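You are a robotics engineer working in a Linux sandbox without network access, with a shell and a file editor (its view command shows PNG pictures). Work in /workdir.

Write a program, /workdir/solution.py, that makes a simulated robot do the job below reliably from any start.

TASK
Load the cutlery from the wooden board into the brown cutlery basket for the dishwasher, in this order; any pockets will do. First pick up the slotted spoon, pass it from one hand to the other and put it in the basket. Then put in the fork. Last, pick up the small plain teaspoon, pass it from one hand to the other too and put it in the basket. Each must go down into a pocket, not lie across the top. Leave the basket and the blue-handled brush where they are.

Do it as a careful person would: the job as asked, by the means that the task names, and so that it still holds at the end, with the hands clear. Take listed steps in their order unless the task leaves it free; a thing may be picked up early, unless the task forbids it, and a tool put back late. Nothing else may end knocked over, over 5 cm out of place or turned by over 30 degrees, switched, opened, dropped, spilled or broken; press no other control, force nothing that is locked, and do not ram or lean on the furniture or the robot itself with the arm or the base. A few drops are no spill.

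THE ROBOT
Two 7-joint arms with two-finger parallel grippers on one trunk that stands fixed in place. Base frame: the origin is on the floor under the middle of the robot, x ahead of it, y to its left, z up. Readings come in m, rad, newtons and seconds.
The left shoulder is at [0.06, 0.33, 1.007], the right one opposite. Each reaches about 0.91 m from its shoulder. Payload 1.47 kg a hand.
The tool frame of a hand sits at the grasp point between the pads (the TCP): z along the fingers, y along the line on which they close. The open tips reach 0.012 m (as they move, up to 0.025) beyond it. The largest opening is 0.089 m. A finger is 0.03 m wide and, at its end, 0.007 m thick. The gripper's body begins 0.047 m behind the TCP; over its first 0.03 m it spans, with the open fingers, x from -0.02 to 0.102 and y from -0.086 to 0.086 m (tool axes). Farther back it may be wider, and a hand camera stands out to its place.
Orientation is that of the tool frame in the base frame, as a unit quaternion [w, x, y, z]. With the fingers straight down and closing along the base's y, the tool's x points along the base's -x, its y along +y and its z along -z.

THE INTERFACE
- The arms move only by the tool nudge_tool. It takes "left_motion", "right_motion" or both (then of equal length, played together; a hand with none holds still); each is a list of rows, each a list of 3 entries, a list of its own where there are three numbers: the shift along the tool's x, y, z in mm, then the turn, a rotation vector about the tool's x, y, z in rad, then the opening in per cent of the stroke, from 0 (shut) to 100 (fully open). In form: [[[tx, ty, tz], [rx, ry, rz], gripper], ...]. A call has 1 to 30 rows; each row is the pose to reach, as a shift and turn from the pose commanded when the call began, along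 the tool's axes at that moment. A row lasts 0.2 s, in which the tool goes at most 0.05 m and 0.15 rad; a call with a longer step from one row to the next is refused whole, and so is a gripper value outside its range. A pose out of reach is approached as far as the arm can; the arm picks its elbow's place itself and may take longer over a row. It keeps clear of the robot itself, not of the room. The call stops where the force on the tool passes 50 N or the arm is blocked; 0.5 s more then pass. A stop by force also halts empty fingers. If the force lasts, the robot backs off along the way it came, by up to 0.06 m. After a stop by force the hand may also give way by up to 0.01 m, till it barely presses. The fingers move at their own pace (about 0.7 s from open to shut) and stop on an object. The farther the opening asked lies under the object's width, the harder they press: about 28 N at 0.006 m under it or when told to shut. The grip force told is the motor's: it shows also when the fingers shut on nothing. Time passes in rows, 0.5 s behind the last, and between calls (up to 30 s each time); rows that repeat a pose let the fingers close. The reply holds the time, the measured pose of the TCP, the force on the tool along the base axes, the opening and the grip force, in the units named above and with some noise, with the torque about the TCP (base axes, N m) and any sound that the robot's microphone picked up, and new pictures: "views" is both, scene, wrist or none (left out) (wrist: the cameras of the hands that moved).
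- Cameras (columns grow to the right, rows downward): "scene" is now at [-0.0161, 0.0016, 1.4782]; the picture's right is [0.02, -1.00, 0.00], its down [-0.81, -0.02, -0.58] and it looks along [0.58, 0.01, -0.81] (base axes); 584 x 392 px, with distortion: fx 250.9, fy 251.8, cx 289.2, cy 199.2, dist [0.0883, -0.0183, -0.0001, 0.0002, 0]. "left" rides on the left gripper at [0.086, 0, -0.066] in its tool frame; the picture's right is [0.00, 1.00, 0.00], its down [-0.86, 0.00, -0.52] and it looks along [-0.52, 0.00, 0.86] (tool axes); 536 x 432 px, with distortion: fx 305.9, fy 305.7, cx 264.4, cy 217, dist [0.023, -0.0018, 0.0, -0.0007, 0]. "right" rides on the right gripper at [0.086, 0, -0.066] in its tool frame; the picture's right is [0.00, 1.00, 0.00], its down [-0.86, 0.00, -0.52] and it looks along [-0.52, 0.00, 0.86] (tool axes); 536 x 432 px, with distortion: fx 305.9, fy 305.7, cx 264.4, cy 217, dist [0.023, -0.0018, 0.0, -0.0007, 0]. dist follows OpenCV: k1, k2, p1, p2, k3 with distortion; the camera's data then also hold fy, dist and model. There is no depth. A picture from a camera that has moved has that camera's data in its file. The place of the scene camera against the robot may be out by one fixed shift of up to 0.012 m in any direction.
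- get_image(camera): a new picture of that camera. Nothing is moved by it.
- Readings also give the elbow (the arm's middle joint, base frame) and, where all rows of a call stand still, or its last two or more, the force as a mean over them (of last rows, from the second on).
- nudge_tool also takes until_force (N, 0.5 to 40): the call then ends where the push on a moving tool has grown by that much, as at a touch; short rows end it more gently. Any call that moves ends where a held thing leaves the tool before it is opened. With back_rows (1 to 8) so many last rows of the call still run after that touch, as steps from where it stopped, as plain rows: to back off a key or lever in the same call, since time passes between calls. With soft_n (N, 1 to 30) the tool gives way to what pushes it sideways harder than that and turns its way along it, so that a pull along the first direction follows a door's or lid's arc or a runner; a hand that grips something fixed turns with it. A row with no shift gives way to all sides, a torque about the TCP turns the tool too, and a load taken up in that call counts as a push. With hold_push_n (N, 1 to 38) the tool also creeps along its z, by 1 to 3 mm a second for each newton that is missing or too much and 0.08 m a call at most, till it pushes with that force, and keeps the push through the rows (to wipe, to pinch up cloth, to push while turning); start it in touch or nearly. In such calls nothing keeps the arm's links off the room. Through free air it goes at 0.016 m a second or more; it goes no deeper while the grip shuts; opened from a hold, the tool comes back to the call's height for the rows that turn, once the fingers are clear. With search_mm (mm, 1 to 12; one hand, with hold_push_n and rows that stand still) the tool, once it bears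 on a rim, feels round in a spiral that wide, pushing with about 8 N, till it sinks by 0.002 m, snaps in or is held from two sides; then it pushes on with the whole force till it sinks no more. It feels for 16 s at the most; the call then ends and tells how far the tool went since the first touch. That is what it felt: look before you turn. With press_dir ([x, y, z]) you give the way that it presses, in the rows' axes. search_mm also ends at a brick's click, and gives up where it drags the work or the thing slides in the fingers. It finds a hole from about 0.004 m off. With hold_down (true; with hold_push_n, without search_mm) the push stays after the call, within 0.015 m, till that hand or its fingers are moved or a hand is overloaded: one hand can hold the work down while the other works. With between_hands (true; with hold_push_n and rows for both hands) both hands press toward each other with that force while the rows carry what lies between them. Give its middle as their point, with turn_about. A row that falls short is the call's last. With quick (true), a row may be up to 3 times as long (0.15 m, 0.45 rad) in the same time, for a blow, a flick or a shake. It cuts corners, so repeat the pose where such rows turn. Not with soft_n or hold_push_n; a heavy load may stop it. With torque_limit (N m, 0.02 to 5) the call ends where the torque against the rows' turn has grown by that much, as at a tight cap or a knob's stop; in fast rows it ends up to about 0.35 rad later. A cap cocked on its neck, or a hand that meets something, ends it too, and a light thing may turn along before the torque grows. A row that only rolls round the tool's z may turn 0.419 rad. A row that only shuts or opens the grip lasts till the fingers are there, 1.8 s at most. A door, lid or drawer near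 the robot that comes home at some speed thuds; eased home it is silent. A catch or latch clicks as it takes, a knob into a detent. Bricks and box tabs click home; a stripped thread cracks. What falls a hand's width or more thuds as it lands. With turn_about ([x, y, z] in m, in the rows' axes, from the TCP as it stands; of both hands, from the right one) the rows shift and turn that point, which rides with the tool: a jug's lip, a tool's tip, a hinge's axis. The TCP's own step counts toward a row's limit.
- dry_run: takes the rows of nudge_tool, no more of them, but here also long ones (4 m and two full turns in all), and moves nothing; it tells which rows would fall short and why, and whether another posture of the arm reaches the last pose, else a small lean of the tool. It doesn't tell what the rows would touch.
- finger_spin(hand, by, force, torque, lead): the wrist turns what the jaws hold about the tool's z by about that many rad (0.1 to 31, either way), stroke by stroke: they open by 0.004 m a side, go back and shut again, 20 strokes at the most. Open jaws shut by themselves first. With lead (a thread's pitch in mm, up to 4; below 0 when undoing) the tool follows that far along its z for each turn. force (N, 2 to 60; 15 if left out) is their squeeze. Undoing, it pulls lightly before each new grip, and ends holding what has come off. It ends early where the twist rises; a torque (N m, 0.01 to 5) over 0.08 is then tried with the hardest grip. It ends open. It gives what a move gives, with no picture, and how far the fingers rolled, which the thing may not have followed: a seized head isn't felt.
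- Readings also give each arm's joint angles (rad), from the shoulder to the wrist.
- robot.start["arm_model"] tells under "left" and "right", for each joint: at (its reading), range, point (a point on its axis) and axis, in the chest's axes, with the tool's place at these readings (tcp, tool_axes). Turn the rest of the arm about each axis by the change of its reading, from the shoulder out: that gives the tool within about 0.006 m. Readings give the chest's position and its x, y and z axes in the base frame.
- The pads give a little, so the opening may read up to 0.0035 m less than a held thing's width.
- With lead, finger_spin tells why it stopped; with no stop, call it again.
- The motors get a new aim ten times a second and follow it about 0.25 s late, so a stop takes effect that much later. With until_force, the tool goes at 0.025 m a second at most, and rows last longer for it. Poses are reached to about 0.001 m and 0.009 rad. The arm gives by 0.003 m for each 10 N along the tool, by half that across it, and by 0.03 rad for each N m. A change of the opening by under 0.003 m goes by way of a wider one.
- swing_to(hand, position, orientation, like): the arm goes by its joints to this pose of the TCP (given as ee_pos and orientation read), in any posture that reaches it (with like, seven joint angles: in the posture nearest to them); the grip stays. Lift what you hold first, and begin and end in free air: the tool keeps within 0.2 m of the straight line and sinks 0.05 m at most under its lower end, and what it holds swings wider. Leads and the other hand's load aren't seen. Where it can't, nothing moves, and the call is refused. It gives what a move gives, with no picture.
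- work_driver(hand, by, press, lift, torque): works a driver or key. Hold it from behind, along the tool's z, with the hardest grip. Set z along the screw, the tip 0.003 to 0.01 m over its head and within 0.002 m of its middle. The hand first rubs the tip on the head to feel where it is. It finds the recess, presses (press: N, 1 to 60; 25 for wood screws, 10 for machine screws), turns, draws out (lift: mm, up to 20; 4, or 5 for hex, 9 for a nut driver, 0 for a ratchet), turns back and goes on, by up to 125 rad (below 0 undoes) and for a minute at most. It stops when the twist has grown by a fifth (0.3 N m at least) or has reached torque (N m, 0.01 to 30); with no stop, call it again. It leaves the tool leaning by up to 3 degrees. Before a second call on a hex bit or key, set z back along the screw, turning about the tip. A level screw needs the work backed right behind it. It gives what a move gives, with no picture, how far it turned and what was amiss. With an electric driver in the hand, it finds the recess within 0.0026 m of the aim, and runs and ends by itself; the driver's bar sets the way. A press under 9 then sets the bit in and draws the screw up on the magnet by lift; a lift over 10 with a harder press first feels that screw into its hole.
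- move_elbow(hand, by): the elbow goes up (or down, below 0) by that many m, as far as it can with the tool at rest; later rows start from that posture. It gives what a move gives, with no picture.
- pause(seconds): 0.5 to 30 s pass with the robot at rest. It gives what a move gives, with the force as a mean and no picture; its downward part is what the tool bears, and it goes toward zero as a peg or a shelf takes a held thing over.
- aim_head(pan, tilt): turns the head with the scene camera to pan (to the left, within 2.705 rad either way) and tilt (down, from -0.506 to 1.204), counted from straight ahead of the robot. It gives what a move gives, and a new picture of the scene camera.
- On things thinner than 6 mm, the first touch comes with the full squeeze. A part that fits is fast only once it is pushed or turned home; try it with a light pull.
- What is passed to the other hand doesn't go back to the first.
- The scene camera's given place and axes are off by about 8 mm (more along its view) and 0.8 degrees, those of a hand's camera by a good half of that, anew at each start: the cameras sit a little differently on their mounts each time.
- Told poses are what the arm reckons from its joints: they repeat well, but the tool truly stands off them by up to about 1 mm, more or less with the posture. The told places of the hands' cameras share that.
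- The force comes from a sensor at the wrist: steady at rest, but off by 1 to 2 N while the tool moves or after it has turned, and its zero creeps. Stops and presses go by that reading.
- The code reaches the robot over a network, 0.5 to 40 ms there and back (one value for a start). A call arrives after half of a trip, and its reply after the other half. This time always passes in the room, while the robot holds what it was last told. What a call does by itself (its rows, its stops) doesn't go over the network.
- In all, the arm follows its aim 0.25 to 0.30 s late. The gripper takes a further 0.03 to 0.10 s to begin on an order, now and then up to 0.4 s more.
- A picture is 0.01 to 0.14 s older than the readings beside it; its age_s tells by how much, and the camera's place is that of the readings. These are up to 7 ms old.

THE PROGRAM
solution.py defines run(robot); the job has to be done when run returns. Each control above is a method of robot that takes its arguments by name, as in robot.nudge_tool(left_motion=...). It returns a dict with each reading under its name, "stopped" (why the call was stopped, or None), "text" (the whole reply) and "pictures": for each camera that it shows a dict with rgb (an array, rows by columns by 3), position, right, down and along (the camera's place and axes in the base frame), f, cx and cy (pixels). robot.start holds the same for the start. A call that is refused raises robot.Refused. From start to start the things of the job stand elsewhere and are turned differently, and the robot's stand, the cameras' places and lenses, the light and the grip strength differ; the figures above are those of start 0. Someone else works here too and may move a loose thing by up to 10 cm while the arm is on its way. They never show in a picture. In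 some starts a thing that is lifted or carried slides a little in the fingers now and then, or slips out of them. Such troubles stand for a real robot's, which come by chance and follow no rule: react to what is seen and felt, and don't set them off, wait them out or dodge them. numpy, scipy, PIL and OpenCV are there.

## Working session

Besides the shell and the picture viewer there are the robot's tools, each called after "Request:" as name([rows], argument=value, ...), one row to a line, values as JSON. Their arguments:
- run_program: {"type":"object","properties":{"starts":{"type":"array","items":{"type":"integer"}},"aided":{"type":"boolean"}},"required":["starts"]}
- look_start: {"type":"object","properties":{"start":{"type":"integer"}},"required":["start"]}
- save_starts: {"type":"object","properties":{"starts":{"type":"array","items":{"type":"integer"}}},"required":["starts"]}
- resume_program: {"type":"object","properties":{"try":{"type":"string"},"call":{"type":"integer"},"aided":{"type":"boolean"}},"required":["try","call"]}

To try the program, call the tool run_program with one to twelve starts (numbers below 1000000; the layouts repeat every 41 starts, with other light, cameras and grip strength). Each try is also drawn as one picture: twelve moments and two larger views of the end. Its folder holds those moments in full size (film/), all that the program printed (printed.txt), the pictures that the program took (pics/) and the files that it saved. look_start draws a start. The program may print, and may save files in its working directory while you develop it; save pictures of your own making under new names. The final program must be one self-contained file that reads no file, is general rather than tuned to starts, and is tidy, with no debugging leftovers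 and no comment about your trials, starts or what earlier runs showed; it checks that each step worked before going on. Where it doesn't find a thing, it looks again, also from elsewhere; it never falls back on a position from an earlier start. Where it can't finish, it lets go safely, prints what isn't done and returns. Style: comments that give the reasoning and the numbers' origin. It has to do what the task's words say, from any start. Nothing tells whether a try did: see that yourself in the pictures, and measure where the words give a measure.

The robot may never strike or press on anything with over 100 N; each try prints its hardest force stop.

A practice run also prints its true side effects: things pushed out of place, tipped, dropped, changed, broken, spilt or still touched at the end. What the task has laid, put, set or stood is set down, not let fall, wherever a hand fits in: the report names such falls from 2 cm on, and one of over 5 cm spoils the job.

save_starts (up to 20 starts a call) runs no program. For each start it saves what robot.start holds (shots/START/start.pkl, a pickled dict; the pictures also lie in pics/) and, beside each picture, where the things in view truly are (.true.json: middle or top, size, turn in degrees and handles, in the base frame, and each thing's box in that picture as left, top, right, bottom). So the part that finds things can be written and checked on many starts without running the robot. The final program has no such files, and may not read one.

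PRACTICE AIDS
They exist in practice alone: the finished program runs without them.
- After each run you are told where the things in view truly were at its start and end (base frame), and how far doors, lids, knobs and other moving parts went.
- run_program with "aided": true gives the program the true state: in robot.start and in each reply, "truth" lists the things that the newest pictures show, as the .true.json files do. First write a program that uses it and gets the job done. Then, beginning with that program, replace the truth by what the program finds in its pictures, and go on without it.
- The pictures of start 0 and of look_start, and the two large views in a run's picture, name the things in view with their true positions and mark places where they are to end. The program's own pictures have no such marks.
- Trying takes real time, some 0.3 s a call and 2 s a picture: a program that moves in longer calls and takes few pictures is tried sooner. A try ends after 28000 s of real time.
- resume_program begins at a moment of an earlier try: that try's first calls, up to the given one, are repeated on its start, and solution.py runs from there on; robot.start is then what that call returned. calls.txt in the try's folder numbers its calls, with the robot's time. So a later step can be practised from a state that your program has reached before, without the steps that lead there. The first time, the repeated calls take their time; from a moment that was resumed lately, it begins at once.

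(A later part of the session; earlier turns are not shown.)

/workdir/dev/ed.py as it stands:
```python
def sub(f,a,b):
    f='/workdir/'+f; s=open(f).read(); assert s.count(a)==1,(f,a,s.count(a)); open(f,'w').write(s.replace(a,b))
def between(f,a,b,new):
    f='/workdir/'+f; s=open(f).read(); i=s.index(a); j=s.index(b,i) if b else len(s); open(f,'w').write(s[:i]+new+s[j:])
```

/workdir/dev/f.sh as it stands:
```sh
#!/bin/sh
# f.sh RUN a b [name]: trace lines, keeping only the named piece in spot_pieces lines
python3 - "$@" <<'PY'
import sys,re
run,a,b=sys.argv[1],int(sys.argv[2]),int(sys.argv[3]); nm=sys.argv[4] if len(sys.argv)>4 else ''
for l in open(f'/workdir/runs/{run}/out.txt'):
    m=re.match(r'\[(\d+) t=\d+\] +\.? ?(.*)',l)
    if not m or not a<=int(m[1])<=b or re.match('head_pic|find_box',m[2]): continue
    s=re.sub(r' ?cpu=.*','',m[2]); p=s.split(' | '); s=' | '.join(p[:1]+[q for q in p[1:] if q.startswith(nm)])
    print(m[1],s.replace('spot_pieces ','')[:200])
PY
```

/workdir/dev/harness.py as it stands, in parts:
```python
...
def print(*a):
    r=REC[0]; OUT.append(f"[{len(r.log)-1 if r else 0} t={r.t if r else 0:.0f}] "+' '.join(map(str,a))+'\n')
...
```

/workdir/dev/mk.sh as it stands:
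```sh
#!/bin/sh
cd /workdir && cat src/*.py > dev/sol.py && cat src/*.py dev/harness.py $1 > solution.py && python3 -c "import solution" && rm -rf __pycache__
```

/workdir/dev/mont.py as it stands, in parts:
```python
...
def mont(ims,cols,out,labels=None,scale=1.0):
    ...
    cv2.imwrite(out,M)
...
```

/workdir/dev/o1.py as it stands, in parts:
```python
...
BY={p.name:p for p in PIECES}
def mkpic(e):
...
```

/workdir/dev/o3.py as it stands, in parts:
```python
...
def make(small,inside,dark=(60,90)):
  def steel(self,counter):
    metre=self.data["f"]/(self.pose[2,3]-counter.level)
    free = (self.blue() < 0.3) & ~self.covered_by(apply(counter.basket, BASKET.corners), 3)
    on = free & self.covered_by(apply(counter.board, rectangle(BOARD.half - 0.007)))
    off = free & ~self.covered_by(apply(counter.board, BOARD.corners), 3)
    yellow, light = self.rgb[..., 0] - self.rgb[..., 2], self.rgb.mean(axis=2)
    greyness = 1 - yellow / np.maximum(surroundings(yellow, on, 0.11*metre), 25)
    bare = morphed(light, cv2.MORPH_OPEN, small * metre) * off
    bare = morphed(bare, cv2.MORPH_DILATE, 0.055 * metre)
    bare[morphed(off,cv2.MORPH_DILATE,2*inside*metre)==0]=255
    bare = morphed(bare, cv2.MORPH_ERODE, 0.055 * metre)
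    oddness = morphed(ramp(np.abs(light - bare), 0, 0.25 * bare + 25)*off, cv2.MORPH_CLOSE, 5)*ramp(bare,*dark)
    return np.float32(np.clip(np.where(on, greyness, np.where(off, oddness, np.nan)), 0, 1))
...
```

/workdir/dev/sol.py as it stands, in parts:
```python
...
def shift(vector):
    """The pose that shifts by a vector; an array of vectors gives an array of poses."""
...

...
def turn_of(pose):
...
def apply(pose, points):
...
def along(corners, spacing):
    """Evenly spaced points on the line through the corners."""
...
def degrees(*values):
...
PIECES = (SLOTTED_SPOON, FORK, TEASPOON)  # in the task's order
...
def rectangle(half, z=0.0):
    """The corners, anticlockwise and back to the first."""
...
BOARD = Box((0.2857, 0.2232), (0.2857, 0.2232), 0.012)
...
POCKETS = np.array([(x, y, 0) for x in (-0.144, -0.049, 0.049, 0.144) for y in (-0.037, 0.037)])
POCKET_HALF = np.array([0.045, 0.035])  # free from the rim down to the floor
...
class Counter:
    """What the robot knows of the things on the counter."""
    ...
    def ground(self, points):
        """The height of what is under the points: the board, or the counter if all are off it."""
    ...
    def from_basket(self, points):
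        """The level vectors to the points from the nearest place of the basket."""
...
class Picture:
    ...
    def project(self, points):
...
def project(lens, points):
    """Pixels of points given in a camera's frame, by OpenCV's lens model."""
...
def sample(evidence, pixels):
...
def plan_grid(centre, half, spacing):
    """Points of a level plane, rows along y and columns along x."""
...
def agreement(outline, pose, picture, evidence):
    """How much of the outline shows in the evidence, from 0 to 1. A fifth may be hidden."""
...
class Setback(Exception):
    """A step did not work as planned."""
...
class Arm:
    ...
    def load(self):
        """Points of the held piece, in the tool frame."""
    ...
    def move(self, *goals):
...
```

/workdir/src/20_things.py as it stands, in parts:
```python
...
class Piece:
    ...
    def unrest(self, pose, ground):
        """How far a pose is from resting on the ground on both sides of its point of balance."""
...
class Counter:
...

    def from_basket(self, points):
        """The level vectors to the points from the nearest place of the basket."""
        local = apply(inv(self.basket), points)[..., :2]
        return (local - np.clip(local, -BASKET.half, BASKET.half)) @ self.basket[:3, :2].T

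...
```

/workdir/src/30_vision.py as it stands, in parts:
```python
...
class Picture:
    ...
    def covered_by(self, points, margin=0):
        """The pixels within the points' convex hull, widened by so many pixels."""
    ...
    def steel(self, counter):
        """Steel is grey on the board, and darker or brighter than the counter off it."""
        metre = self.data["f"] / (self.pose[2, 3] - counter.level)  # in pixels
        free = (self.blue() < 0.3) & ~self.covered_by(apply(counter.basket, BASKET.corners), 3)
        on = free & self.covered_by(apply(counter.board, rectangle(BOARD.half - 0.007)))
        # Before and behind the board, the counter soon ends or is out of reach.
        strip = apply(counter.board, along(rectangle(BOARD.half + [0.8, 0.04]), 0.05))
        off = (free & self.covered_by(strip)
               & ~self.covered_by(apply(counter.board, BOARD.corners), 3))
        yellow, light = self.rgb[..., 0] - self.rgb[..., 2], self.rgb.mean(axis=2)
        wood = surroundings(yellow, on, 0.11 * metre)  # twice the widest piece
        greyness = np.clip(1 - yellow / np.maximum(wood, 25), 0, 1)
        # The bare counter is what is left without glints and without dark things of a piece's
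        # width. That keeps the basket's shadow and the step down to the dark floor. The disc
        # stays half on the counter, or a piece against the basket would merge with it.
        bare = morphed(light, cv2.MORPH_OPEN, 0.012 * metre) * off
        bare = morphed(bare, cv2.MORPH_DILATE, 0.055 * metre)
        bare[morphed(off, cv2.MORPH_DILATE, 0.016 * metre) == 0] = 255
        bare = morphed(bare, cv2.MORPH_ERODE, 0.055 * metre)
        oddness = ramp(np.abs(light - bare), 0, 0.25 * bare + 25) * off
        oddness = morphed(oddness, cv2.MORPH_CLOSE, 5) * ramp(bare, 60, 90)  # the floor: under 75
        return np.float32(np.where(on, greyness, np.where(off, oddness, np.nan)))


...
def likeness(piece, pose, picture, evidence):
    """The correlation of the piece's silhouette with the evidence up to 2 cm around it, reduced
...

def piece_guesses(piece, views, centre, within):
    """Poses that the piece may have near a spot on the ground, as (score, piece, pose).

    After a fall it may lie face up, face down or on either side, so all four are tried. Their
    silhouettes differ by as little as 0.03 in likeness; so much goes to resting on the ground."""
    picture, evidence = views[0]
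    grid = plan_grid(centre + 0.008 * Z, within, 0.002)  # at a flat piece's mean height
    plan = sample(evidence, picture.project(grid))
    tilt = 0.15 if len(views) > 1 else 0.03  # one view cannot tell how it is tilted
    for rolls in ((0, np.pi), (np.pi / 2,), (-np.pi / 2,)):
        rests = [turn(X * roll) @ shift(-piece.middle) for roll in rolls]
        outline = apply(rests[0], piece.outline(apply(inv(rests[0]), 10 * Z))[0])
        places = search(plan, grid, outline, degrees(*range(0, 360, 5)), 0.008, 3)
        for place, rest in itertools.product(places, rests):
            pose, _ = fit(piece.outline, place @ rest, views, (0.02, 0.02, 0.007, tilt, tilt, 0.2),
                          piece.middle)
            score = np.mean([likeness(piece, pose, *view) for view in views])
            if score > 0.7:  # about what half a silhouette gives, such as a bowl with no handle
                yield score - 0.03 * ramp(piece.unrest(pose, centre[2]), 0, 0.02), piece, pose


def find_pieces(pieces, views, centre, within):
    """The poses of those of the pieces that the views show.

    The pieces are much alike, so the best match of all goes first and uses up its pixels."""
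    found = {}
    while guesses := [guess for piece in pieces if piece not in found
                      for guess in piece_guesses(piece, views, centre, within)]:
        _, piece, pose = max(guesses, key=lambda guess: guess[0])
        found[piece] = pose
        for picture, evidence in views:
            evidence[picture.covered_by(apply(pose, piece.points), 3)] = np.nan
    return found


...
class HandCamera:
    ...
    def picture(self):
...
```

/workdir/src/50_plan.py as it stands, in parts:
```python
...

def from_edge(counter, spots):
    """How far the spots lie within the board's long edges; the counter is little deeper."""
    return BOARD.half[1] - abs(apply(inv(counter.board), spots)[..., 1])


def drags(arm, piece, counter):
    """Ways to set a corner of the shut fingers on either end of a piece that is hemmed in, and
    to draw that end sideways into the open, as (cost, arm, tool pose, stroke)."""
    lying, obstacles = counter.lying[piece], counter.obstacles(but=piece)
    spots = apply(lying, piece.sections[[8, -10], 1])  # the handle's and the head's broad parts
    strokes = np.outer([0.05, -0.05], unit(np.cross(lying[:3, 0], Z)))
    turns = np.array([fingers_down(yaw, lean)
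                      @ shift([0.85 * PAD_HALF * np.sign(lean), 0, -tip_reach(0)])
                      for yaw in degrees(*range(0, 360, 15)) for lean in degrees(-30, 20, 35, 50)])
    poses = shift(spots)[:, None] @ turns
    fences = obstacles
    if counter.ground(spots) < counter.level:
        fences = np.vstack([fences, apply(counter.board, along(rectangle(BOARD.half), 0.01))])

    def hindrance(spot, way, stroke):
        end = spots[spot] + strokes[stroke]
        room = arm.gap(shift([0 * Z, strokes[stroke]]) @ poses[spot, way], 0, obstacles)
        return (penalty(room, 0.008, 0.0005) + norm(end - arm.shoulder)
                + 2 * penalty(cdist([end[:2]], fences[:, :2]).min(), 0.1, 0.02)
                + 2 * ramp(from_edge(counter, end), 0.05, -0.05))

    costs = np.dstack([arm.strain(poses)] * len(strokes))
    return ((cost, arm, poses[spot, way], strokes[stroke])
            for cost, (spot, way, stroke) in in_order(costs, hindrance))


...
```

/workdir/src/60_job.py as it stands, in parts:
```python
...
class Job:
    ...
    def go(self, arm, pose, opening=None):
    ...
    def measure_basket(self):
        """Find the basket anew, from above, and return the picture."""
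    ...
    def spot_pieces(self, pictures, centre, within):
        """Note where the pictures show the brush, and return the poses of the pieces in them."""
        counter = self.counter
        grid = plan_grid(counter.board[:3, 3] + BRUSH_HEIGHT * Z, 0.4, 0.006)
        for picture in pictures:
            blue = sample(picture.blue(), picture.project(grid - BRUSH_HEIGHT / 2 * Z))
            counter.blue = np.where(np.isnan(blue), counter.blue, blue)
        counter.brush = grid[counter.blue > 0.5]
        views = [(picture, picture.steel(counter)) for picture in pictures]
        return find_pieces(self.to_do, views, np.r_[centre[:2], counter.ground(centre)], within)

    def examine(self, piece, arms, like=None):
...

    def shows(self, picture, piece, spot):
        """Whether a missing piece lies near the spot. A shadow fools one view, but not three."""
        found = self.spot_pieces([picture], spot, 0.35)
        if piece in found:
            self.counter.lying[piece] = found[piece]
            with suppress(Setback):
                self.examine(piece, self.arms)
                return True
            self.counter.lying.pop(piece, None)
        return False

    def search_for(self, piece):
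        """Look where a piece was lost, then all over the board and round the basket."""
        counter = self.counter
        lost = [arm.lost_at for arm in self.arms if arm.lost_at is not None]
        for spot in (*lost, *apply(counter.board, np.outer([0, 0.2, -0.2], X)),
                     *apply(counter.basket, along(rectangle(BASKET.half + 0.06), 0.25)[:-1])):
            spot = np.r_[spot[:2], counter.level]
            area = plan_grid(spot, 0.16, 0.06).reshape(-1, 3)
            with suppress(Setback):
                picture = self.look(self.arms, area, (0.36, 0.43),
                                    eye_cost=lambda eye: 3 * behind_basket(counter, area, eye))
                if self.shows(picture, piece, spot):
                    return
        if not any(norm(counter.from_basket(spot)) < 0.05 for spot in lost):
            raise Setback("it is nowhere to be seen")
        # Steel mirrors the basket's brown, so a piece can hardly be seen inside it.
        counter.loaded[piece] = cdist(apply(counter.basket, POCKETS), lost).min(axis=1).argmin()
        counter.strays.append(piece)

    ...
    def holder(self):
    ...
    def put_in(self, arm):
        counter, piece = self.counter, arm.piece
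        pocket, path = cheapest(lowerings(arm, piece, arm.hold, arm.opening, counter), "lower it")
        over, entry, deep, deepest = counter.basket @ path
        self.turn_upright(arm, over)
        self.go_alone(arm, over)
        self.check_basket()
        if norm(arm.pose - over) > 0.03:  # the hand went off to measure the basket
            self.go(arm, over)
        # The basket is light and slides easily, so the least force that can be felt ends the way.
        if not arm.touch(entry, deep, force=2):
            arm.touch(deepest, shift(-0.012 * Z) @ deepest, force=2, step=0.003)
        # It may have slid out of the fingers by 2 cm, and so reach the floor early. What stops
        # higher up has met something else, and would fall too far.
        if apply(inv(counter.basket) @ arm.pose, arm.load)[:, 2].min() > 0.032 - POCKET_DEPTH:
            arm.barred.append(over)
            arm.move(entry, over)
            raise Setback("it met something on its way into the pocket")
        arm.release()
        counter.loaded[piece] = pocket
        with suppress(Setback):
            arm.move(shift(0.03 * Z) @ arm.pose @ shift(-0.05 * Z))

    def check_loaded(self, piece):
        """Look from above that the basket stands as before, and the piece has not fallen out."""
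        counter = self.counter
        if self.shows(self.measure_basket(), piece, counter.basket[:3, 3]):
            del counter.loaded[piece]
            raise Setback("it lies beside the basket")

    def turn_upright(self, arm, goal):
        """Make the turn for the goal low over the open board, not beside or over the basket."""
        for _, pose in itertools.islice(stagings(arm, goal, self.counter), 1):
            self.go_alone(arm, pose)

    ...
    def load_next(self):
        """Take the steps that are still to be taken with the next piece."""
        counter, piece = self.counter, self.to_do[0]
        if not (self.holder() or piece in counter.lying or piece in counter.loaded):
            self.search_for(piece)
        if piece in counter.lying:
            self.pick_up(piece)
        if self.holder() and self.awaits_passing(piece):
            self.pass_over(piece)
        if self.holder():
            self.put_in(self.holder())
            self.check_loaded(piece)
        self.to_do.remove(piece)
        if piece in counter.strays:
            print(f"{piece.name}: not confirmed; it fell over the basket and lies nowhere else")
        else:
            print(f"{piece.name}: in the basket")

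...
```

```bash
cd /workdir; python3 dev/sum.py 027 | cut -c1-900; sh dev/f.sh 027_start38 20 130 slot | cut -c1-170 | head -60
```

```text
027_start38 <68 slotted spoon: it lies beside the basket> <74 slotted spoon: it is not where it was> <114 slotted spoon: no hand fitted round it> <120 slotted spoon: found no way to get at it> <126 slotted spoon: found no way to get at it> <132 slotted spoon: found no way to get at it> <138 slotted spoon: found no way to get at it> <144 slotted spoon: found no way to get at it> <150 slotted spoon: it is not where it was> <213 slotted spoon: it is nowhere to be seen> <269 slotted spoon: it is nowhere to be seen> <320 slotted spoon: it is nowhere to be seen> <340 slotted spoon: it is not where it was> <396 slotted spoon: it is nowhere to be seen> <448 slotted spoon: it is nowhere to be seen> <504 slotted spoon: it is nowhere to be seen> <508 Not done: loading the slotted spoon, the fork, the teaspoon>  OUT fork [ -25. -310.] z0.89 tilt 0 OUT teaspoon [  41. -533.] z0.887 tilt 0
24 measure_basket 
24 views 1 | slot [567, -200, 889] yaw -82 pitch 0 roll -0 err [-2, -1, -1] 0 tilt 0
24 survey board [724, -211, 881] yaw 90.0 basket [681, 313, 1002] yaw 179.0 TRUE [([0.682, 0.314, 0.934], -92.0), ([0.724, -0.21, 0.874], -90.0)]
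24 choose_grip right place 0.096 side/lean/cant [0.0, 0.0, 0.0] play 0.018
32 views 2 | slot [569, -197, 887] yaw -82 pitch -1 roll 1 err [0, 2, -3] 0 tilt 0
35 still_lies True
36 touch right hit=False left [0, 1, 0] w=27.5
37 touch right hit=True left [0, 1, 10] w=27.5
38 take right slotted spoon w=10.9 at [570, -199, 906]
44 touch left hit=False left [1, 1, 0] w=43.9
45 take left slotted spoon w=2.7 at [662, 30, 1046]
47 pass_over 
51 turn_upright 
55 touch left hit=False left [0, 0, 0] w=2.7
56 touch left hit=True left [-2, 2, 14] w=2.7
58 put_in {'slotted spoon': 5}
61 measure_basket 
61 views 1 | slot [993, 552, 877] yaw -88 pitch 0 roll -90 err [370, 265, -72] -62 tilt 59
68 views 2 | slot [986, 565, 876] yaw -93 pitch 1 roll -89 err [363, 278, -73] -67 tilt 59
68 slotted spoon: it lies beside the basket
74 views 2
74 slotted spoon: it is not where it was
79 views 1
84 views 1 | slot [460, -101, 889] yaw 86 pitch -0 roll -90 err [-163, -388, -60] 112 tilt 59
90 views 2
96 views 1
101 views 1 | slot [988, 556, 877] yaw -91 pitch -0 roll -90 err [365, 269, -72] -65 tilt 59
108 views 2 | slot [987, 554, 877] yaw -91 pitch 0 roll -88 err [364, 267, -72] -65 tilt 59
114 views 2 | slot [986, 565, 877] yaw -93 pitch 1 roll -89 err [363, 278, -72] -67 tilt 59
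114 slotted spoon: no hand fitted round it
120 views 2 | slot [986, 563, 877] yaw -93 pitch 1 roll -89 err [363, 276, -72] -67 tilt 59
120 slotted spoon: found no way to get at it
126 views 2 | slot [986, 563, 877] yaw -93 pitch 0 roll -89 err [363, 276, -72] -67 tilt 59
126 slotted spoon: found no way to get at it
```

```bash
cd /workdir; python3 - <<'E'
import sys; sys.path.insert(0,'dev')
from ed import *
sub('src/30_vision.py','''        # Before and behind the board, the counter soon ends or is out of reach.
        strip = apply(counter.board, along(rectangle(BOARD.half + [0.8, 0.04]), 0.05))
        off = (free & self.covered_by(strip)
               & ~self.covered_by(apply(counter.board, BOARD.corners), 3))
''','''        off = free & ~self.covered_by(apply(counter.board, BOARD.corners), 3)
''')
E
sh dev/mk.sh; cd dev; cat > q4.py <<'E'
from o1 import *
import multiprocessing as mp
# every guess over threshold, for all three pieces, in every logged look that has off-board ground in view
def work(d):
    try: L,N=pickle.load(open(d+'/log.pkl','rb'))
    except Exception: return []
    out=[]; first=None
    for n in N:
        if n[0]=='basket' and first is None: first=mkpic(n[2])
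        if n[0]!='pieces' or first is None: continue
        _,call,pics,board,basket,centre,within,names,T=n
        c=Counter(board,basket)
        if len(pics)==2 and c.ground(centre)==c.level: continue
        P=[mkpic(e) for e in pics]; views=[(p,p.steel(c)) for p in P]; old=(first,first.steel(c))
        cen=np.r_[centre[:2],c.ground(centre)]
        for pc in PIECES:
            for s,_,pose in piece_guesses(pc,views,cen,within):
                m=apply(pose,pc.middle)
                if c.ground(m)==c.level: continue
                near=min(((norm(m[:2]-T[k]['centre'][:2]),k) for k in BY if k in T and T[k]['centre'][2]<0.915),default=(9,''))
                out.append((d[8:],call,len(pics),pc.name,s,m,np.degrees(np.arccos(pose[2,2])),near,likeness(pc,pose,*old),min(norm(m[:2]-[0.06,y]) for y in(.33,-.33)),norm(c.from_basket(m)),T[near[1]]['tilt'] if near[1] else None))
    return out
if __name__=='__main__':
    cv2.setNumThreads(1)
    with mp.Pool(2) as p: R=sum(p.map(work,sorted(glob.glob('../runs/019_start*')+glob.glob('../runs/02?_start*')),1),[])
    pickle.dump(R,open('q4.pkl','wb')); print(len(R))
E
time python3 q4.py
```

```text
Still running in the background as job /tmp/bash_jobs.1000/3ee98a0cae33 (pid 7362).
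```

```bash
cd /workdir/dev; cat /tmp/bash_jobs.1000/3ee98a0cae33/stdout; cat > q5.py <<'E'
import pickle,numpy as np,itertools
R=pickle.load(open('q4.pkl','rb'))
for nv in (2,1):
  for real in (False,True):
    G={}
    for r in R:
        if r[2]==nv and (r[7][0]<0.09)==real:
            k=(r[0],tuple(np.round(r[5][:2]/0.08))); G.setdefault(k,[]).append(r)
    print('views',nv,'real',real,len(G))
    if nv==1 and real: continue
    for k,g in G.items():
        r=max(g,key=lambda r:r[4]); print('  ',r[0].replace('start',''),r[1],r[3][:4],'%.2f'%r[4],np.round(r[5][:2],2),'tilt %.0f'%r[6],r[11] if real else '','old %.2f reach %.2f bask %.2f'%r[8:11],len(g))
E
python3 q5.py
```

```text
977
views 2 real False 6
   019_18 446 teas 0.73 [ 0.41 -0.02] tilt 1  old 0.00 reach 0.47 bask 0.35 1
   022_43 97 slot 0.72 [0.46 0.08] tilt 84  old 0.00 reach 0.47 bask 0.20 2
   023_82 100 slot 0.69 [ 0.36 -0.21] tilt 86  old 0.12 reach 0.32 bask 0.20 1
   024_100 150 slot 0.69 [ 0.4  -0.03] tilt 84  old 0.00 reach 0.46 bask 0.36 2
   024_100 150 slot 0.69 [ 0.4  -0.07] tilt 93  old 0.00 reach 0.43 bask 0.38 1
   027_38 331 slot 0.74 [ 0.49 -0.34] tilt 86  old 0.00 reach 0.43 bask 0.57 3
views 2 real True 18
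   019_1 294 teas 0.87 [ 0.64 -0.05] tilt 5 12 old -0.09 reach 0.65 bask 0.09 6
   019_12 233 slot 0.86 [0.65 0.21] tilt 175 175 old 0.00 reach 0.60 bask 0.02 14
   019_13 263 teas 0.81 [0.53 0.18] tilt 4 14 old -0.09 reach 0.49 bask 0.16 4
   019_14 168 teas 0.86 [0.53 0.17] tilt 3 18 old 0.20 reach 0.50 bask 0.11 8
   019_14 75 slot 0.77 [0.6  0.13] tilt 4 5 old 0.04 reach 0.58 bask 0.09 1
   019_14 162 fork 0.71 [0.52 0.18] tilt 3 18 old 0.10 reach 0.48 bask 0.12 1
   019_18 117 slot 0.83 [0.54 0.25] tilt 2 0 old -0.06 reach 0.49 bask 0.08 24
   019_18 709 teas 0.83 [0.61 0.21] tilt 177 176 old -0.02 reach 0.56 bask 0.05 2
   019_18 709 teas 0.72 [0.61 0.12] tilt 1 176 old 0.00 reach 0.59 bask 0.10 2
   019_19 191 teas 0.88 [ 0.61 -0.02] tilt 3 14 old -0.04 reach 0.63 bask 0.21 8
   019_6 255 fork 0.87 [0.45 0.07] tilt 175 174 old 0.00 reach 0.47 bask 0.13 118
   020_9 68 slot 0.79 [0.51 0.27] tilt 1 13 old 0.01 reach 0.45 bask 0.08 4
   021_12 324 teas 0.93 [0.59 0.2 ] tilt 1 0 old 0.00 reach 0.54 bask 0.04 32
   021_12 218 fork 0.84 [0.59 0.21] tilt 0 0 old 0.00 reach 0.54 bask 0.01 5
   021_5 263 fork 0.92 [0.7  0.47] tilt 1 0 old 0.03 reach 0.66 bask 0.06 35
   021_5 431 fork 0.73 [0.67 0.52] tilt 3 7 old 0.00 reach 0.64 bask 0.01 2
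   021_5 431 teas 0.78 [0.67 0.52] tilt 1 7 old 0.00 reach 0.64 bask 0.01 8
   023_84 157 teas 0.88 [0.62 0.27] tilt 3 18 old -0.06 reach 0.56 bask 0.04 13
views 1 real False 72
   019_1 235 teas 0.69 [0.56 0.02] tilt 180  old 0.00 reach 0.59 bask 0.01 1
   019_10 264 slot 0.71 [0.58 0.47] tilt 90  old 0.00 reach 0.54 bask 0.00 1
   019_10 267 slot 0.67 [0.45 0.61] tilt 90  old 0.00 reach 0.48 bask 0.01 1
   019_10 267 teas 0.69 [0.4  0.72] tilt 90  old 0.02 reach 0.52 bask 0.13 1
   019_12 59 teas 0.71 [0.4  0.67] tilt 90  old 0.00 reach 0.48 bask 0.29 1
   019_13 156 slot 0.71 [0.71 0.48] tilt 90  old 0.00 reach 0.67 bask 0.01 1
   019_13 165 slot 0.67 [0.39 0.65] tilt 90  old 0.00 reach 0.46 bask 0.08 1
   019_13 168 fork 0.75 [0.52 0.4 ] tilt 0  old 0.00 reach 0.47 bask 0.00 2
   019_13 176 slot 0.71 [0.59 0.34] tilt 90  old 0.00 reach 0.53 bask 0.00 1
   019_13 176 fork 0.72 [0.61 0.33] tilt 90  old 0.00 reach 0.55 bask 0.00 1
   019_14 151 fork 0.75 [0.52 0.47] tilt 0  old 0.00 reach 0.49 bask 0.00 1
   019_18 46 fork 0.70 [ 0.41 -0.16] tilt 90  old 0.00 reach 0.39 bask 0.45 1
   019_18 671 teas 0.76 [0.61 0.1 ] tilt 0  old 0.00 reach 0.60 bask 0.11 15
   019_18 449 fork 0.79 [ 0.51 -0.75] tilt 180  old 0.00 reach 0.62 bask 0.95 22
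   019_18 469 fork 0.71 [0.51 0.37] tilt 0  old 0.00 reach 0.46 bask 0.03 1
   019_6 235 slot 0.69 [ 0.4  -0.12] tilt 90  old 0.00 reach 0.40 bask 0.32 1
   020_9 213 fork 0.70 [0.76 0.3 ] tilt 90  old 0.00 reach 0.70 bask 0.05 2
   020_9 244 teas 0.82 [0.81 0.42] tilt 90  old -0.02 reach 0.76 bask 0.07 5
   020_9 216 teas 0.74 [0.53 0.53] tilt 180  old 0.00 reach 0.51 bask 0.00 3
   020_9 363 fork 0.88 [0.36 0.16] tilt 0  old 0.53 reach 0.34 bask 0.22 16
   020_9 247 fork 0.72 [0.9  0.54] tilt 180  old 0.53 reach 0.87 bask 0.16 1
   020_9 369 fork 0.73 [ 0.45 -0.35] tilt 0  old 0.00 reach 0.39 bask 0.71 6
   020_9 369 fork 0.80 [ 0.49 -0.36] tilt 180  old 0.00 reach 0.43 bask 0.72 4
   021_5 584 teas 0.70 [0.49 0.43] tilt 90  old 0.00 reach 0.44 bask 0.02 3
   021_5 390 fork 0.71 [0.39 0.56] tilt 0  old -0.03 reach 0.40 bask 0.04 1
   021_5 390 teas 0.70 [0.38 0.65] tilt 0  old -0.07 reach 0.45 bask 0.06 1
   021_5 478 slot 0.70 [0.63 0.72] tilt 90  old 0.08 reach 0.69 bask 0.02 2
   021_5 532 teas 0.70 [0.46 0.51] tilt 180  old 0.00 reach 0.44 bask 0.00 1
   022_46 244 fork 0.73 [0.39 0.56] tilt 0  old -0.01 reach 0.40 bask 0.04 4
   022_46 244 slot 0.68 [0.39 0.66] tilt 90  old -0.01 reach 0.47 bask 0.07 2
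   022_46 292 slot 0.70 [0.4  0.38] tilt 90  old 0.00 reach 0.35 bask 0.11 1
   022_52 152 teas 0.71 [0.72 0.31] tilt 90  old 0.10 reach 0.66 bask 0.05 1
   022_56 150 teas 0.76 [0.36 0.05] tilt 90  old 0.29 reach 0.40 bask 0.13 4
   022_56 330 fork 0.73 [0.91 0.49] tilt 180  old 0.72 reach 0.86 bask 0.15 3
   022_58 138 slot 0.71 [0.46 0.02] tilt 90  old 0.00 reach 0.50 bask 0.12 2
   022_58 138 slot 0.69 [ 0.46 -0.06] tilt 90  old 0.00 reach 0.48 bask 0.20 1
   022_58 158 slot 0.72 [0.96 0.6 ] tilt 0  old 0.66 reach 0.94 bask 0.29 1
   022_58 158 fork 0.79 [0.96 0.59] tilt 180  old 0.71 reach 0.93 bask 0.28 5
   022_58 161 teas 0.76 [0.41 0.14] tilt 90  old -0.01 reach 0.40 bask 0.07 1
   022_58 161 teas 0.69 [0.41 0.24] tilt 90  old 0.00 reach 0.36 bask 0.07 1
   023_82 105 teas 0.74 [ 0.37 -0.38] tilt 90  old 0.00 reach 0.31 bask 0.35 2
   023_83 127 teas 0.71 [0.47 0.23] tilt 90  old 0.15 reach 0.43 bask 0.04 2
   023_83 249 teas 0.71 [0.57 0.24] tilt 90  old 0.13 reach 0.51 bask 0.04 1
   023_86 92 teas 0.70 [0.6  0.46] tilt 90  old 0.09 reach 0.56 bask 0.04 1
   023_86 129 teas 0.69 [0.6  0.46] tilt 90  old 0.10 reach 0.56 bask 0.04 1
   023_87 96 slot 0.70 [0.41 0.38] tilt 90  old -0.06 reach 0.35 bask 0.10 1
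   023_87 135 slot 0.75 [0.96 0.56] tilt 90  old 0.57 reach 0.93 bask 0.10 8
   023_88 66 fork 0.75 [0.95 0.5 ] tilt 180  old 0.37 reach 0.91 bask 0.14 10
   023_88 66 fork 0.74 [0.95 0.54] tilt 180  old 0.51 reach 0.91 bask 0.16 3
   023_89 178 teas 0.78 [0.91 0.53] tilt 90  old 0.71 reach 0.87 bask 0.17 3
   023_89 178 teas 0.71 [0.91 0.5 ] tilt 90  old 0.55 reach 0.86 bask 0.16 1
   023_91 130 fork 0.78 [0.36 0.16] tilt 0  old 0.47 reach 0.34 bask 0.21 8
   023_91 169 fork 0.70 [0.06 0.3 ] tilt 0  old -0.01 reach 0.03 bask 0.28 1
   023_91 169 teas 0.72 [0.41 0.7 ] tilt 180  old 0.23 reach 0.51 bask 0.16 1
   023_91 183 slot 0.72 [0.35 0.11] tilt 90  old 0.26 reach 0.37 bask 0.26 1
   024_101 173 teas 0.72 [0.95 0.53] tilt 0  old 0.52 reach 0.91 bask 0.16 5
   024_93 175 slot 0.68 [0.54 0.5 ] tilt 90  old 0.00 reach 0.51 bask 0.04 1
   024_93 186 fork 0.78 [0.34 0.36] tilt 0  old -0.03 reach 0.28 bask 0.10 2
   024_93 189 fork 0.72 [ 0.35 -0.08] tilt 90  old 0.19 reach 0.38 bask 0.14 2
   024_93 189 teas 0.69 [ 0.35 -0.14] tilt 90  old 0.30 reach 0.35 bask 0.19 1
   024_94 155 teas 0.70 [0.55 0.41] tilt 90  old 0.45 reach 0.50 bask 0.01 3
   024_94 155 teas 0.71 [0.47 0.4 ] tilt 90  old 0.48 reach 0.42 bask 0.01 2
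   024_97 92 teas 0.71 [0.91 0.48] tilt 180  old 0.68 reach 0.86 bask 0.14 9
   024_98 64 teas 0.72 [0.95 0.61] tilt 90  old 0.00 reach 0.94 bask 0.19 1
   027_38 61 fork 0.73 [1.01 0.54] tilt 90  old 0.69 reach 0.98 bask 0.20 1
   027_38 297 slot 0.71 [0.68 0.4 ] tilt 90  old 0.00 reach 0.62 bask 0.00 6
   027_38 189 slot 0.73 [0.59 0.4 ] tilt 90  old 0.00 reach 0.54 bask 0.00 1
   027_38 253 fork 0.80 [0.44 0.36] tilt 0  old -0.01 reach 0.38 bask 0.04 15
   027_38 391 slot 0.68 [0.73 0.09] tilt 90  old 0.28 reach 0.71 bask 0.14 4
   027_38 423 slot 0.72 [0.68 0.4 ] tilt 90  old 0.00 reach 0.63 bask 0.00 4
   027_38 433 fork 0.69 [0.44 0.36] tilt 180  old -0.02 reach 0.38 bask 0.04 1
   027_38 448 teas 0.69 [1.15 0.21] tilt 180  old 0.00 reach 1.10 bask 0.27 1
views 1 real True 22
```

```bash
cd /workdir/dev; cat > q6.py <<'E'
from o1 import *
import multiprocessing as mp
R0=pickle.load(open('q4.pkl','rb')); K={(r[0],r[1],r[3]) for r in R0}
def work(d):
    L,N=pickle.load(open('../runs/'+d+'/log.pkl','rb')); out=[]
    for n in N:
        if n[0]!='pieces': continue
        _,call,pics,board,basket,centre,within,names,T=n
        pcs=[p for p in PIECES if (d,call,p.name) in K]
        if not pcs: continue
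        c=Counter(board,basket); P=[mkpic(e) for e in pics]; views=[(p,p.steel(c)) for p in P]
        cen=np.r_[centre[:2],c.ground(centre)]
        for pc in pcs:
            seen=[]
            for s,_,pose in sorted(piece_guesses(pc,views,cen,within),key=lambda g:-g[0]):
                m=apply(pose,pc.middle)
                if any(norm(m-q)<0.06 for q in seen): continue
                seen.append(m)
                near=min(((norm(m[:2]-T[k]['centre'][:2]),k) for k in BY if k in T and 0.8<T[k]['centre'][2]<0.915),default=(9,''))
                kind='real' if near[0]<0.03 and near[1]==pc.name else 'other' if near[0]<0.12 else 'phantom'
                lk=lambda t:np.mean([likeness(pc,pose@shift(t*pc.length*X),*v) for v in views])
                out.append(dict(d=d,call=call,nv=len(pics),pc=pc.name,s=s,m=m,pose=pose,kind=kind,on=c.ground(m)==c.level,l0=lk(0),sh={t:(lk(t),lk(-t)) for t in(0.25,0.35,0.5,0.7)},ag=np.mean([agreement(pc.outline,pose,*v) for v in views])))
    return out
if __name__=='__main__':
    cv2.setNumThreads(1)
    with mp.Pool(2) as p: R=sum(p.map(work,sorted({k[0] for k in K}),1),[])
    pickle.dump(R,open('q6.pkl','wb')); print(len(R))
E
time python3 q6.py; cat > q7.py <<'E'
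import pickle,numpy as np
R=pickle.load(open('q6.pkl','rb'))
for nv in(2,1):
  for kind in('real','phantom'):
    S=[r for r in R if r['nv']==nv and r['kind']==kind]; print(nv,kind,len(S))
    F={'l0':[r['l0'] for r in S],'ag':[r['ag'] for r in S]}
    for t in(0.25,0.35,0.5): F[f'drop{t}']=[r['l0']-max(r['sh'][t]) for r in S]; F[f'mean{t}']=[r['l0']-np.mean(r['sh'][t]) for r in S]
    for k,v in F.items(): print('    ',k,np.percentile(v,[0,5,25,50,75,95,100]).round(2))
E
python3 q7.py
```

```text
480
2 real 73
     l0 [0.74 0.76 0.82 0.86 0.87 0.91 0.93]
     ag [0.56 0.69 0.73 0.8  0.84 0.92 0.94]
     drop0.25 [0.34 0.4  0.43 0.47 0.5  0.59 0.59]
     mean0.25 [0.37 0.43 0.44 0.5  0.55 0.61 0.65]
     drop0.35 [0.42 0.43 0.48 0.52 0.57 0.64 0.64]
     mean0.35 [0.43 0.47 0.51 0.6  0.64 0.69 0.71]
     drop0.5 [0.35 0.36 0.4  0.46 0.51 0.57 0.58]
     mean0.5 [0.39 0.42 0.48 0.58 0.62 0.65 0.69]
2 phantom 5
     l0 [0.72 0.72 0.72 0.75 0.75 0.77 0.77]
     ag [0.35 0.41 0.65 0.69 0.72 0.76 0.77]
     drop0.25 [0.19 0.2  0.22 0.24 0.38 0.42 0.43]
     mean0.25 [0.2  0.22 0.32 0.34 0.39 0.43 0.44]
     drop0.35 [0.29 0.29 0.32 0.4  0.53 0.54 0.54]
     mean0.35 [0.29 0.32 0.45 0.51 0.55 0.61 0.62]
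     drop0.5 [0.34 0.36 0.47 0.52 0.66 0.66 0.67]
     mean0.5 [0.45 0.48 0.61 0.65 0.69 0.71 0.72]
1 real 82
     l0 [0.73 0.8  0.88 0.9  0.93 0.95 0.97]
     ag [0.42 0.81 0.89 0.93 0.97 0.99 1.  ]
     drop0.25 [0.33 0.35 0.43 0.48 0.57 0.61 0.63]
     mean0.25 [0.37 0.39 0.46 0.53 0.62 0.63 0.65]
     drop0.35 [0.38 0.43 0.51 0.56 0.6  0.69 0.71]
     mean0.35 [0.46 0.48 0.55 0.64 0.68 0.74 0.76]
     drop0.5 [0.32 0.39 0.45 0.51 0.54 0.59 0.67]
     mean0.5 [0.44 0.48 0.54 0.6  0.66 0.73 0.75]
1 phantom 123
     l0 [0.7  0.7  0.71 0.73 0.75 0.79 0.88]
     ag [0.09 0.13 0.33 0.48 0.57 0.75 0.89]
     drop0.25 [0.04 0.09 0.21 0.29 0.41 0.58 0.67]
     mean0.25 [0.1  0.14 0.26 0.36 0.45 0.62 0.7 ]
     drop0.35 [0.05 0.15 0.27 0.38 0.48 0.66 0.77]
     mean0.35 [0.13 0.21 0.35 0.46 0.57 0.71 0.8 ]
     drop0.5 [0.02 0.19 0.31 0.47 0.56 0.7  0.77]
     mean0.5 [0.15 0.26 0.43 0.57 0.65 0.73 0.87]
real	2m9.867s
user	4m3.565s
sys	0m2.041s
```

```bash
cd /workdir/dev; cat > r1.py <<'E'
from o1 import *
PAIRS=[]
for d in sorted(glob.glob('../runs/02?_start*')):
    try: L,N=pickle.load(open(d+'/log.pkl','rb'))
    except Exception: continue
    B=[n for n in N if n[0]=='basket']
    for a,b in zip(B,B[1:]):
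        w=inv(a[2][1])@b[2][1]
        PAIRS.append((d[8:],a,b,norm(w[:3,3]),norm(turn_of(w))))
pickle.dump(PAIRS,open('pairs.pkl','wb'))
print(len(PAIRS),sorted(round(p[3]*1000) for p in PAIRS))
E
python3 r1.py; cat > r2.py <<'E'
from o1 import *
PAIRS=[p for p in pickle.load(open('pairs.pkl','rb')) if p[3]<0.006]
def plan(n,basket):
    p=mkpic(n[2]); g=plan_grid(np.zeros(3),0.26,0.001)[120:-120]
    return np.log(sample(np.float32(p.seen(p.rgb.mean(axis=2))),p.project(apply(basket,g-0.03*Z)))+15)
ims=[];lab=[]
for d,a,b,*_ in PAIRS[int(sys.argv[1]):][:8]:
    A,B=plan(a,a[3]),plan(b,a[3]); B-=np.nanmedian(B-A)
    k=np.ones((3,3)); e=np.maximum(B-cv2.dilate(A,k),cv2.erode(A,k)-B)
    ims+=[np.uint8(np.clip(np.nan_to_num(np.exp(B))*1.6,0,255)),np.uint8(np.clip(np.nan_to_num(e)/0.4,0,1)*255)]; lab+=[d+str(list(b[4].items())[-1:]),'']
mont(ims,4,'../tmp/m.png',lab,0.75)
E
python3 r2.py 10
```

```text
85 [0, 1, 1, 1, 1, 1, 1, 1, 1, 1, 1, 1, 1, 2, 2, 2, 2, 2, 2, 2, 3, 3, 3, 3, 3, 3, 4, 4, 4, 5, 6, 7, 9, 10, 11, 12, 12, 14, 18, 18, 20, 20, 22, 22, 23, 25, 26, 29, 29, 30, 33, 33, 36, 42, 48, 48, 48, 49, 50, 51, 59, 64, 78, 79, 80, 86, 93, 96, 109, 109, 112, 121, 126, 130, 143, 158, 160, 163, 180, 188, 191, 193, 199, 201, 201]/workdir/dev/r2.py:10: RuntimeWarning: overflow encountered in divide
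  ims+=[np.uint8(np.clip(np.nan_to_num(np.exp(B))*1.6,0,255)),np.uint8(np.clip(np.nan_to_num(e)/0.4,0,1)*255)]; lab+=[d+str(list(b[4].items())[-1:]),'']
```

View /workdir/tmp/m.png

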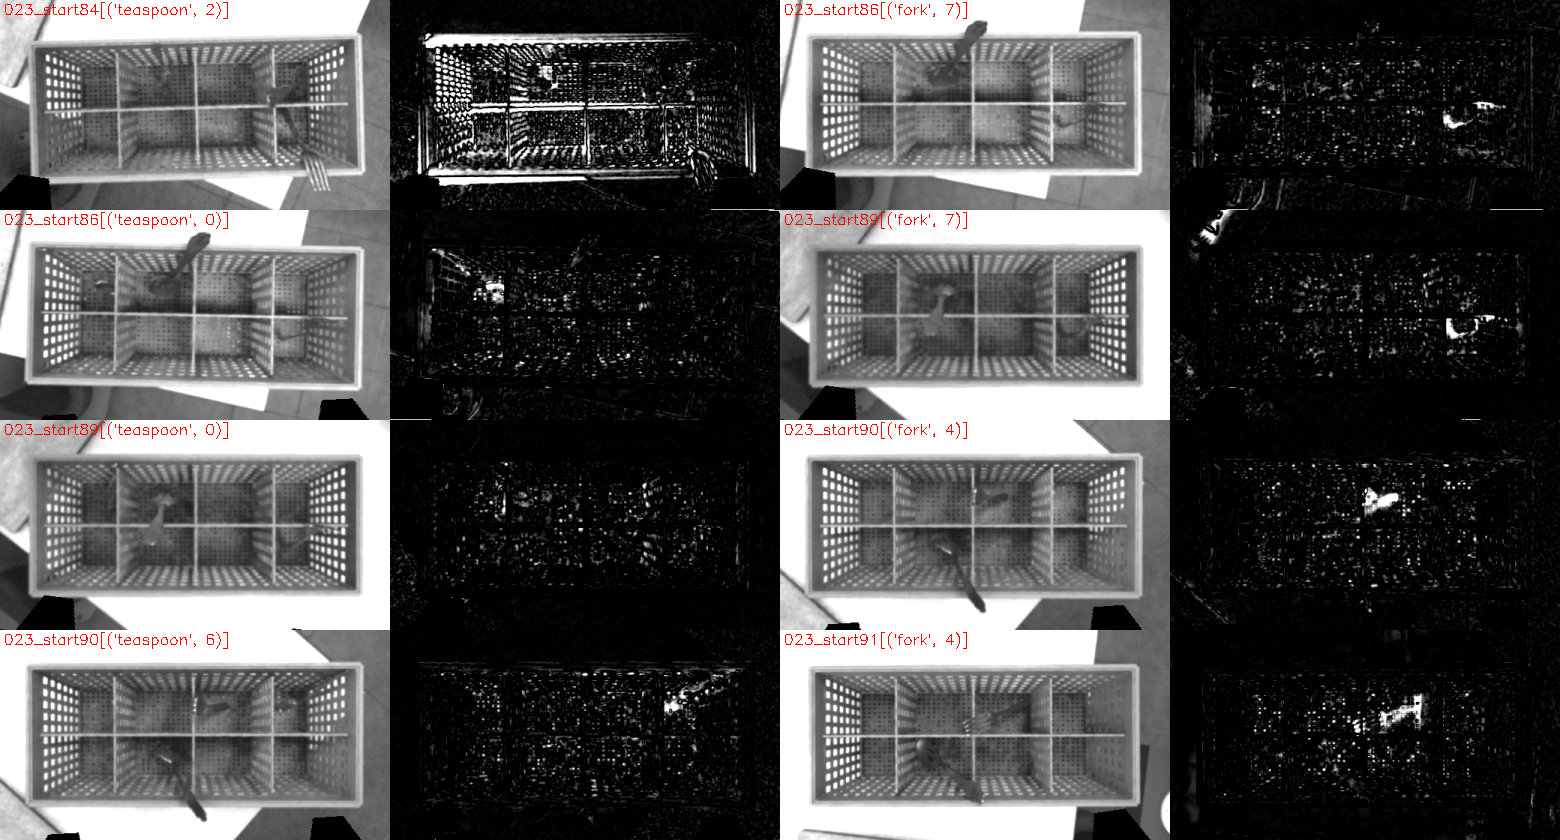

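```bash
cd /workdir; python3 - <<'E'
import sys,re; sys.path.insert(0,'dev')
from ed import *
A='src/40_arm.py'; J='src/60_job.py'; P='src/50_plan.py'; V='src/30_vision.py'; T='src/20_things.py'
between(P,'def from_edge','def drags','')
s=open(P).read(); s=s.replace('from_edge(counter, ','counter.from_edge('); open(P,'w').write(s)
sub(T,'''    def from_basket(self, points):
''','''    def from_edge(self, points):
        """How far the points lie within the board's long edges; the counter is little deeper."""
        return BOARD.half[1] - abs(apply(inv(self.board), points)[..., 1])

    def from_basket(self, points):
''')
sub(V,'''def find_pieces(pieces, views, centre, within):
    """The poses of those of the pieces that the views show.

    The pieces are much alike, so the best match of all goes first and uses up its pixels."""
    found = {}
    while guesses := [guess for piece in pieces if piece not in found
                      for guess in piece_guesses(piece, views, centre, within)]:
''','''def find_pieces(pieces, pictures, counter, centre, within):
    """The poses of those of the pieces that the pictures show near the centre.

    The pieces are much alike, so the best match of all goes first and uses up its pixels. What
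    looks like one before or behind the board is the counter's edge or a fixture's shadow."""
    views = [(picture, picture.steel(counter)) for picture in pictures]
    spot, found = np.r_[centre[:2], counter.ground(centre)], {}
    while guesses := [(score, piece, pose) for piece in pieces if piece not in found
                      for score, pose in piece_guesses(piece, views, spot, within)
                      if counter.from_edge(apply(pose, piece.middle)) > 0]:
''')
sub(V,'''def piece_guesses(piece, views, centre, within):
    """Poses that the piece may have near a spot on the ground, as (score, piece, pose).
''','''def piece_guesses(piece, views, spot, within):
    """Poses that the piece may have near a spot on the ground, as (score, pose).
''')
sub(V,'plan_grid(centre + 0.008 * Z,','plan_grid(spot + 0.008 * Z,')
sub(V,'piece.unrest(pose, centre[2]), 0, 0.02), piece, pose','piece.unrest(pose, spot[2]), 0, 0.02), pose')
sub(J,'''        views = [(picture, picture.steel(counter)) for picture in pictures]
        return find_pieces(self.to_do, views, np.r_[centre[:2], counter.ground(centre)], within)
''','''        return find_pieces(self.to_do, pictures, counter, centre, within)
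''')
E
grep -n "lost_at" src/*.py; grep -n "beside the basket" runs/0*/out.txt; sh dev/f.sh 021_start5 235 265 fork | cut -c1-140
```

```text
src/40_arm.py:27:        self.lost_at = None              # where the tool was when it last lost a piece
src/40_arm.py:67:            self.piece, self.lost_at = None, self.pose[:3, 3]
src/60_job.py:175:        lost = [arm.lost_at for arm in self.arms if arm.lost_at is not None]
src/60_job.py:282:        self.laid_down = self.taker.lost_at = self.giver.lost_at = None
runs/027_start38/out.txt:27:[68 t=112] slotted spoon: it lies beside the basket
235 touch left hit=True left [-9, 0, 4] w=60.0
237 WALL fork [2, -102, -123] -159.0 0
240 views 1 | fork [684, 511, 876] yaw -158 pitch 0 roll -0 err [0, 2, -2] 1 tilt 0
246 views 2 | fork [682, 511, 875] yaw -158 pitch -0 roll -1 err [-2, 2, -3] 1 tilt 0
252 views 2 | fork [682, 511, 876] yaw -158 pitch -0 roll -1 err [-2, 2, -2] 1 tilt 0
255 touch left hit=True left [-11, -1, 9] w=0.0
256 drag [18, -46, 0] at [760, 478, 899] z [ 0.    0.77 -0.64] x [-0.    0.64  0.77]
263 views 2 | fork [700, 469, 876] yaw -162 pitch 0 roll -1 err [0, 2, -2] 0 tilt 0
263 fork: no hand fitted round it, so it has been drawn into the open
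```

```bash
cd /workdir; python3 - <<'E'
import sys,re; sys.path.insert(0,'dev')
from ed import *
J='src/60_job.py'
sub(J,'''    def shows(self, picture, piece, spot):
        """Whether a missing piece lies near the spot. A shadow fools one view, but not three."""
        found = self.spot_pieces([picture], spot, 0.35)
''','''    def shows(self, picture, piece, spot, within):
        """Whether a missing piece lies near the spot. A shadow can fool one view, so two close
        ones have to agree."""
        found = self.spot_pieces([picture], spot, within)
''')
sub(J,'if self.shows(picture, piece, spot):','if self.shows(picture, piece, spot, 0.35):')
between(J,'    def check_loaded','    def turn_upright','''    def check_loaded(self, arm, piece):
        """Look from above that the basket stands as before, and the piece has not fallen out.
        It would lie within half a pocket and its own length of where it was let go."""
        counter, picture = self.counter, self.measure_basket()
        pocket = apply(counter.basket, POCKETS[counter.loaded[piece]])
        if self.shows(picture, piece, pocket, POCKET_HALF[0] + piece.length):
            del counter.loaded[piece]
            arm.lost_at = pocket
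            raise Setback("it lies beside the basket")

''')
sub(J,'''            arm.move(shift(0.03 * Z) @ arm.pose @ shift(-0.05 * Z))
''','''            arm.move(shift(0.03 * Z) @ arm.pose @ shift(-0.05 * Z))
        self.check_loaded(arm, piece)
''')
sub(J,'''            self.put_in(self.holder())
            self.check_loaded(piece)
''','''            self.put_in(self.holder())
''')
E
sh dev/mk.sh; awk 'length>100{print FILENAME":"FNR": "length" "$0}' src/*.py
```

```text
(no output)
```

Request:
run_program(starts=[38,79], aided=true)

```text
start 38: the program ran to its end; ended at 271 s after 157 calls; force stops 0; side effects: none; picture: runs/028_start38/film.png
truly, at the start (base frame, m): slotted spoon middle [0.569, -0.199, 0.89], turned -82.0 degrees; cutlery basket middle [0.682, 0.314, 0.934], turned -92.0 degrees; fork middle [0.646, 0.005, 0.89], turned -141.0 degrees; teaspoon middle [0.704, -0.22, 0.887], turned 0.0 degrees
truly, at the end (base frame, m): slotted spoon middle [0.623, 0.286, 0.948], turned -28.0 degrees; cutlery basket middle [0.682, 0.314, 0.934], turned -92.0 degrees; fork middle [0.633, 0.371, 0.958], turned 88.0 degrees; teaspoon middle [0.525, 0.372, 0.93], turned -34.0 degrees
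truly, parts that move: right bench cupboard door turns from 0 (shut) to 108 (open) degrees: 0 at the start, 0 to 0 on the way, 0 at the end; left bench cupboard door turns from 0 (shut) to 108 (open) degrees: 0 at the start, 0 to 0 on the way, 0 at the end; top bench drawer unit drawer slides from 0 (shut) to 475 (open) mm: 0 at the start, 0 to 0 on the way, 0 at the end; second bench drawer unit drawer slides from 0 (shut) to 475 (open) mm: 0 at the start, 0 to 0 on the way, 0 at the end; red stop button slides from 0 (shut) to 4 (open) mm: -0 at the start, -0 to -0 on the way, -0 at the end

start 79: the program ran to its end; ended at 364 s after 216 calls; force stops 0; side effects: none; picture: runs/028_start79/film.png
truly, at the start (base frame, m): slotted spoon middle [0.569, -0.199, 0.89], turned -82.0 degrees; cutlery basket middle [0.682, 0.314, 0.934], turned -92.0 degrees; fork middle [0.646, 0.005, 0.89], turned -141.0 degrees; teaspoon middle [0.704, -0.22, 0.887], turned 0.0 degrees
truly, at the end (base frame, m): slotted spoon middle [0.618, 0.287, 0.948], turned -27.0 degrees; cutlery basket middle [0.677, 0.314, 0.934], turned -92.0 degrees; fork middle [0.658, 0.341, 0.955], turned -42.0 degrees; teaspoon middle [0.834, 0.286, 0.93], turned -151.0 degrees
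truly, parts that move: right bench cupboard door turns from 0 (shut) to 108 (open) degrees: 0 at the start, 0 to 0 on the way, 0 at the end; left bench cupboard door turns from 0 (shut) to 108 (open) degrees: 0 at the start, 0 to 0 on the way, 0 at the end; top bench drawer unit drawer slides from 0 (shut) to 475 (open) mm: 0 at the start, 0 to 0 on the way, 0 at the end; second bench drawer unit drawer slides from 0 (shut) to 475 (open) mm: 0 at the start, 0 to 0 on the way, 0 at the end; red stop button slides from 0 (shut) to 4 (open) mm: -0 at the start, -0 to -0 on the way, -0 at the end; green wash button slides from 0 (shut) to 4 (open) mm: -0 at the start, -0 to -0 on the way, -0 at the end; belt switch turns from 0 (shut) to 50 (open) degrees: 0 at the start, 0 to 0 on the way, 0 at the end
```

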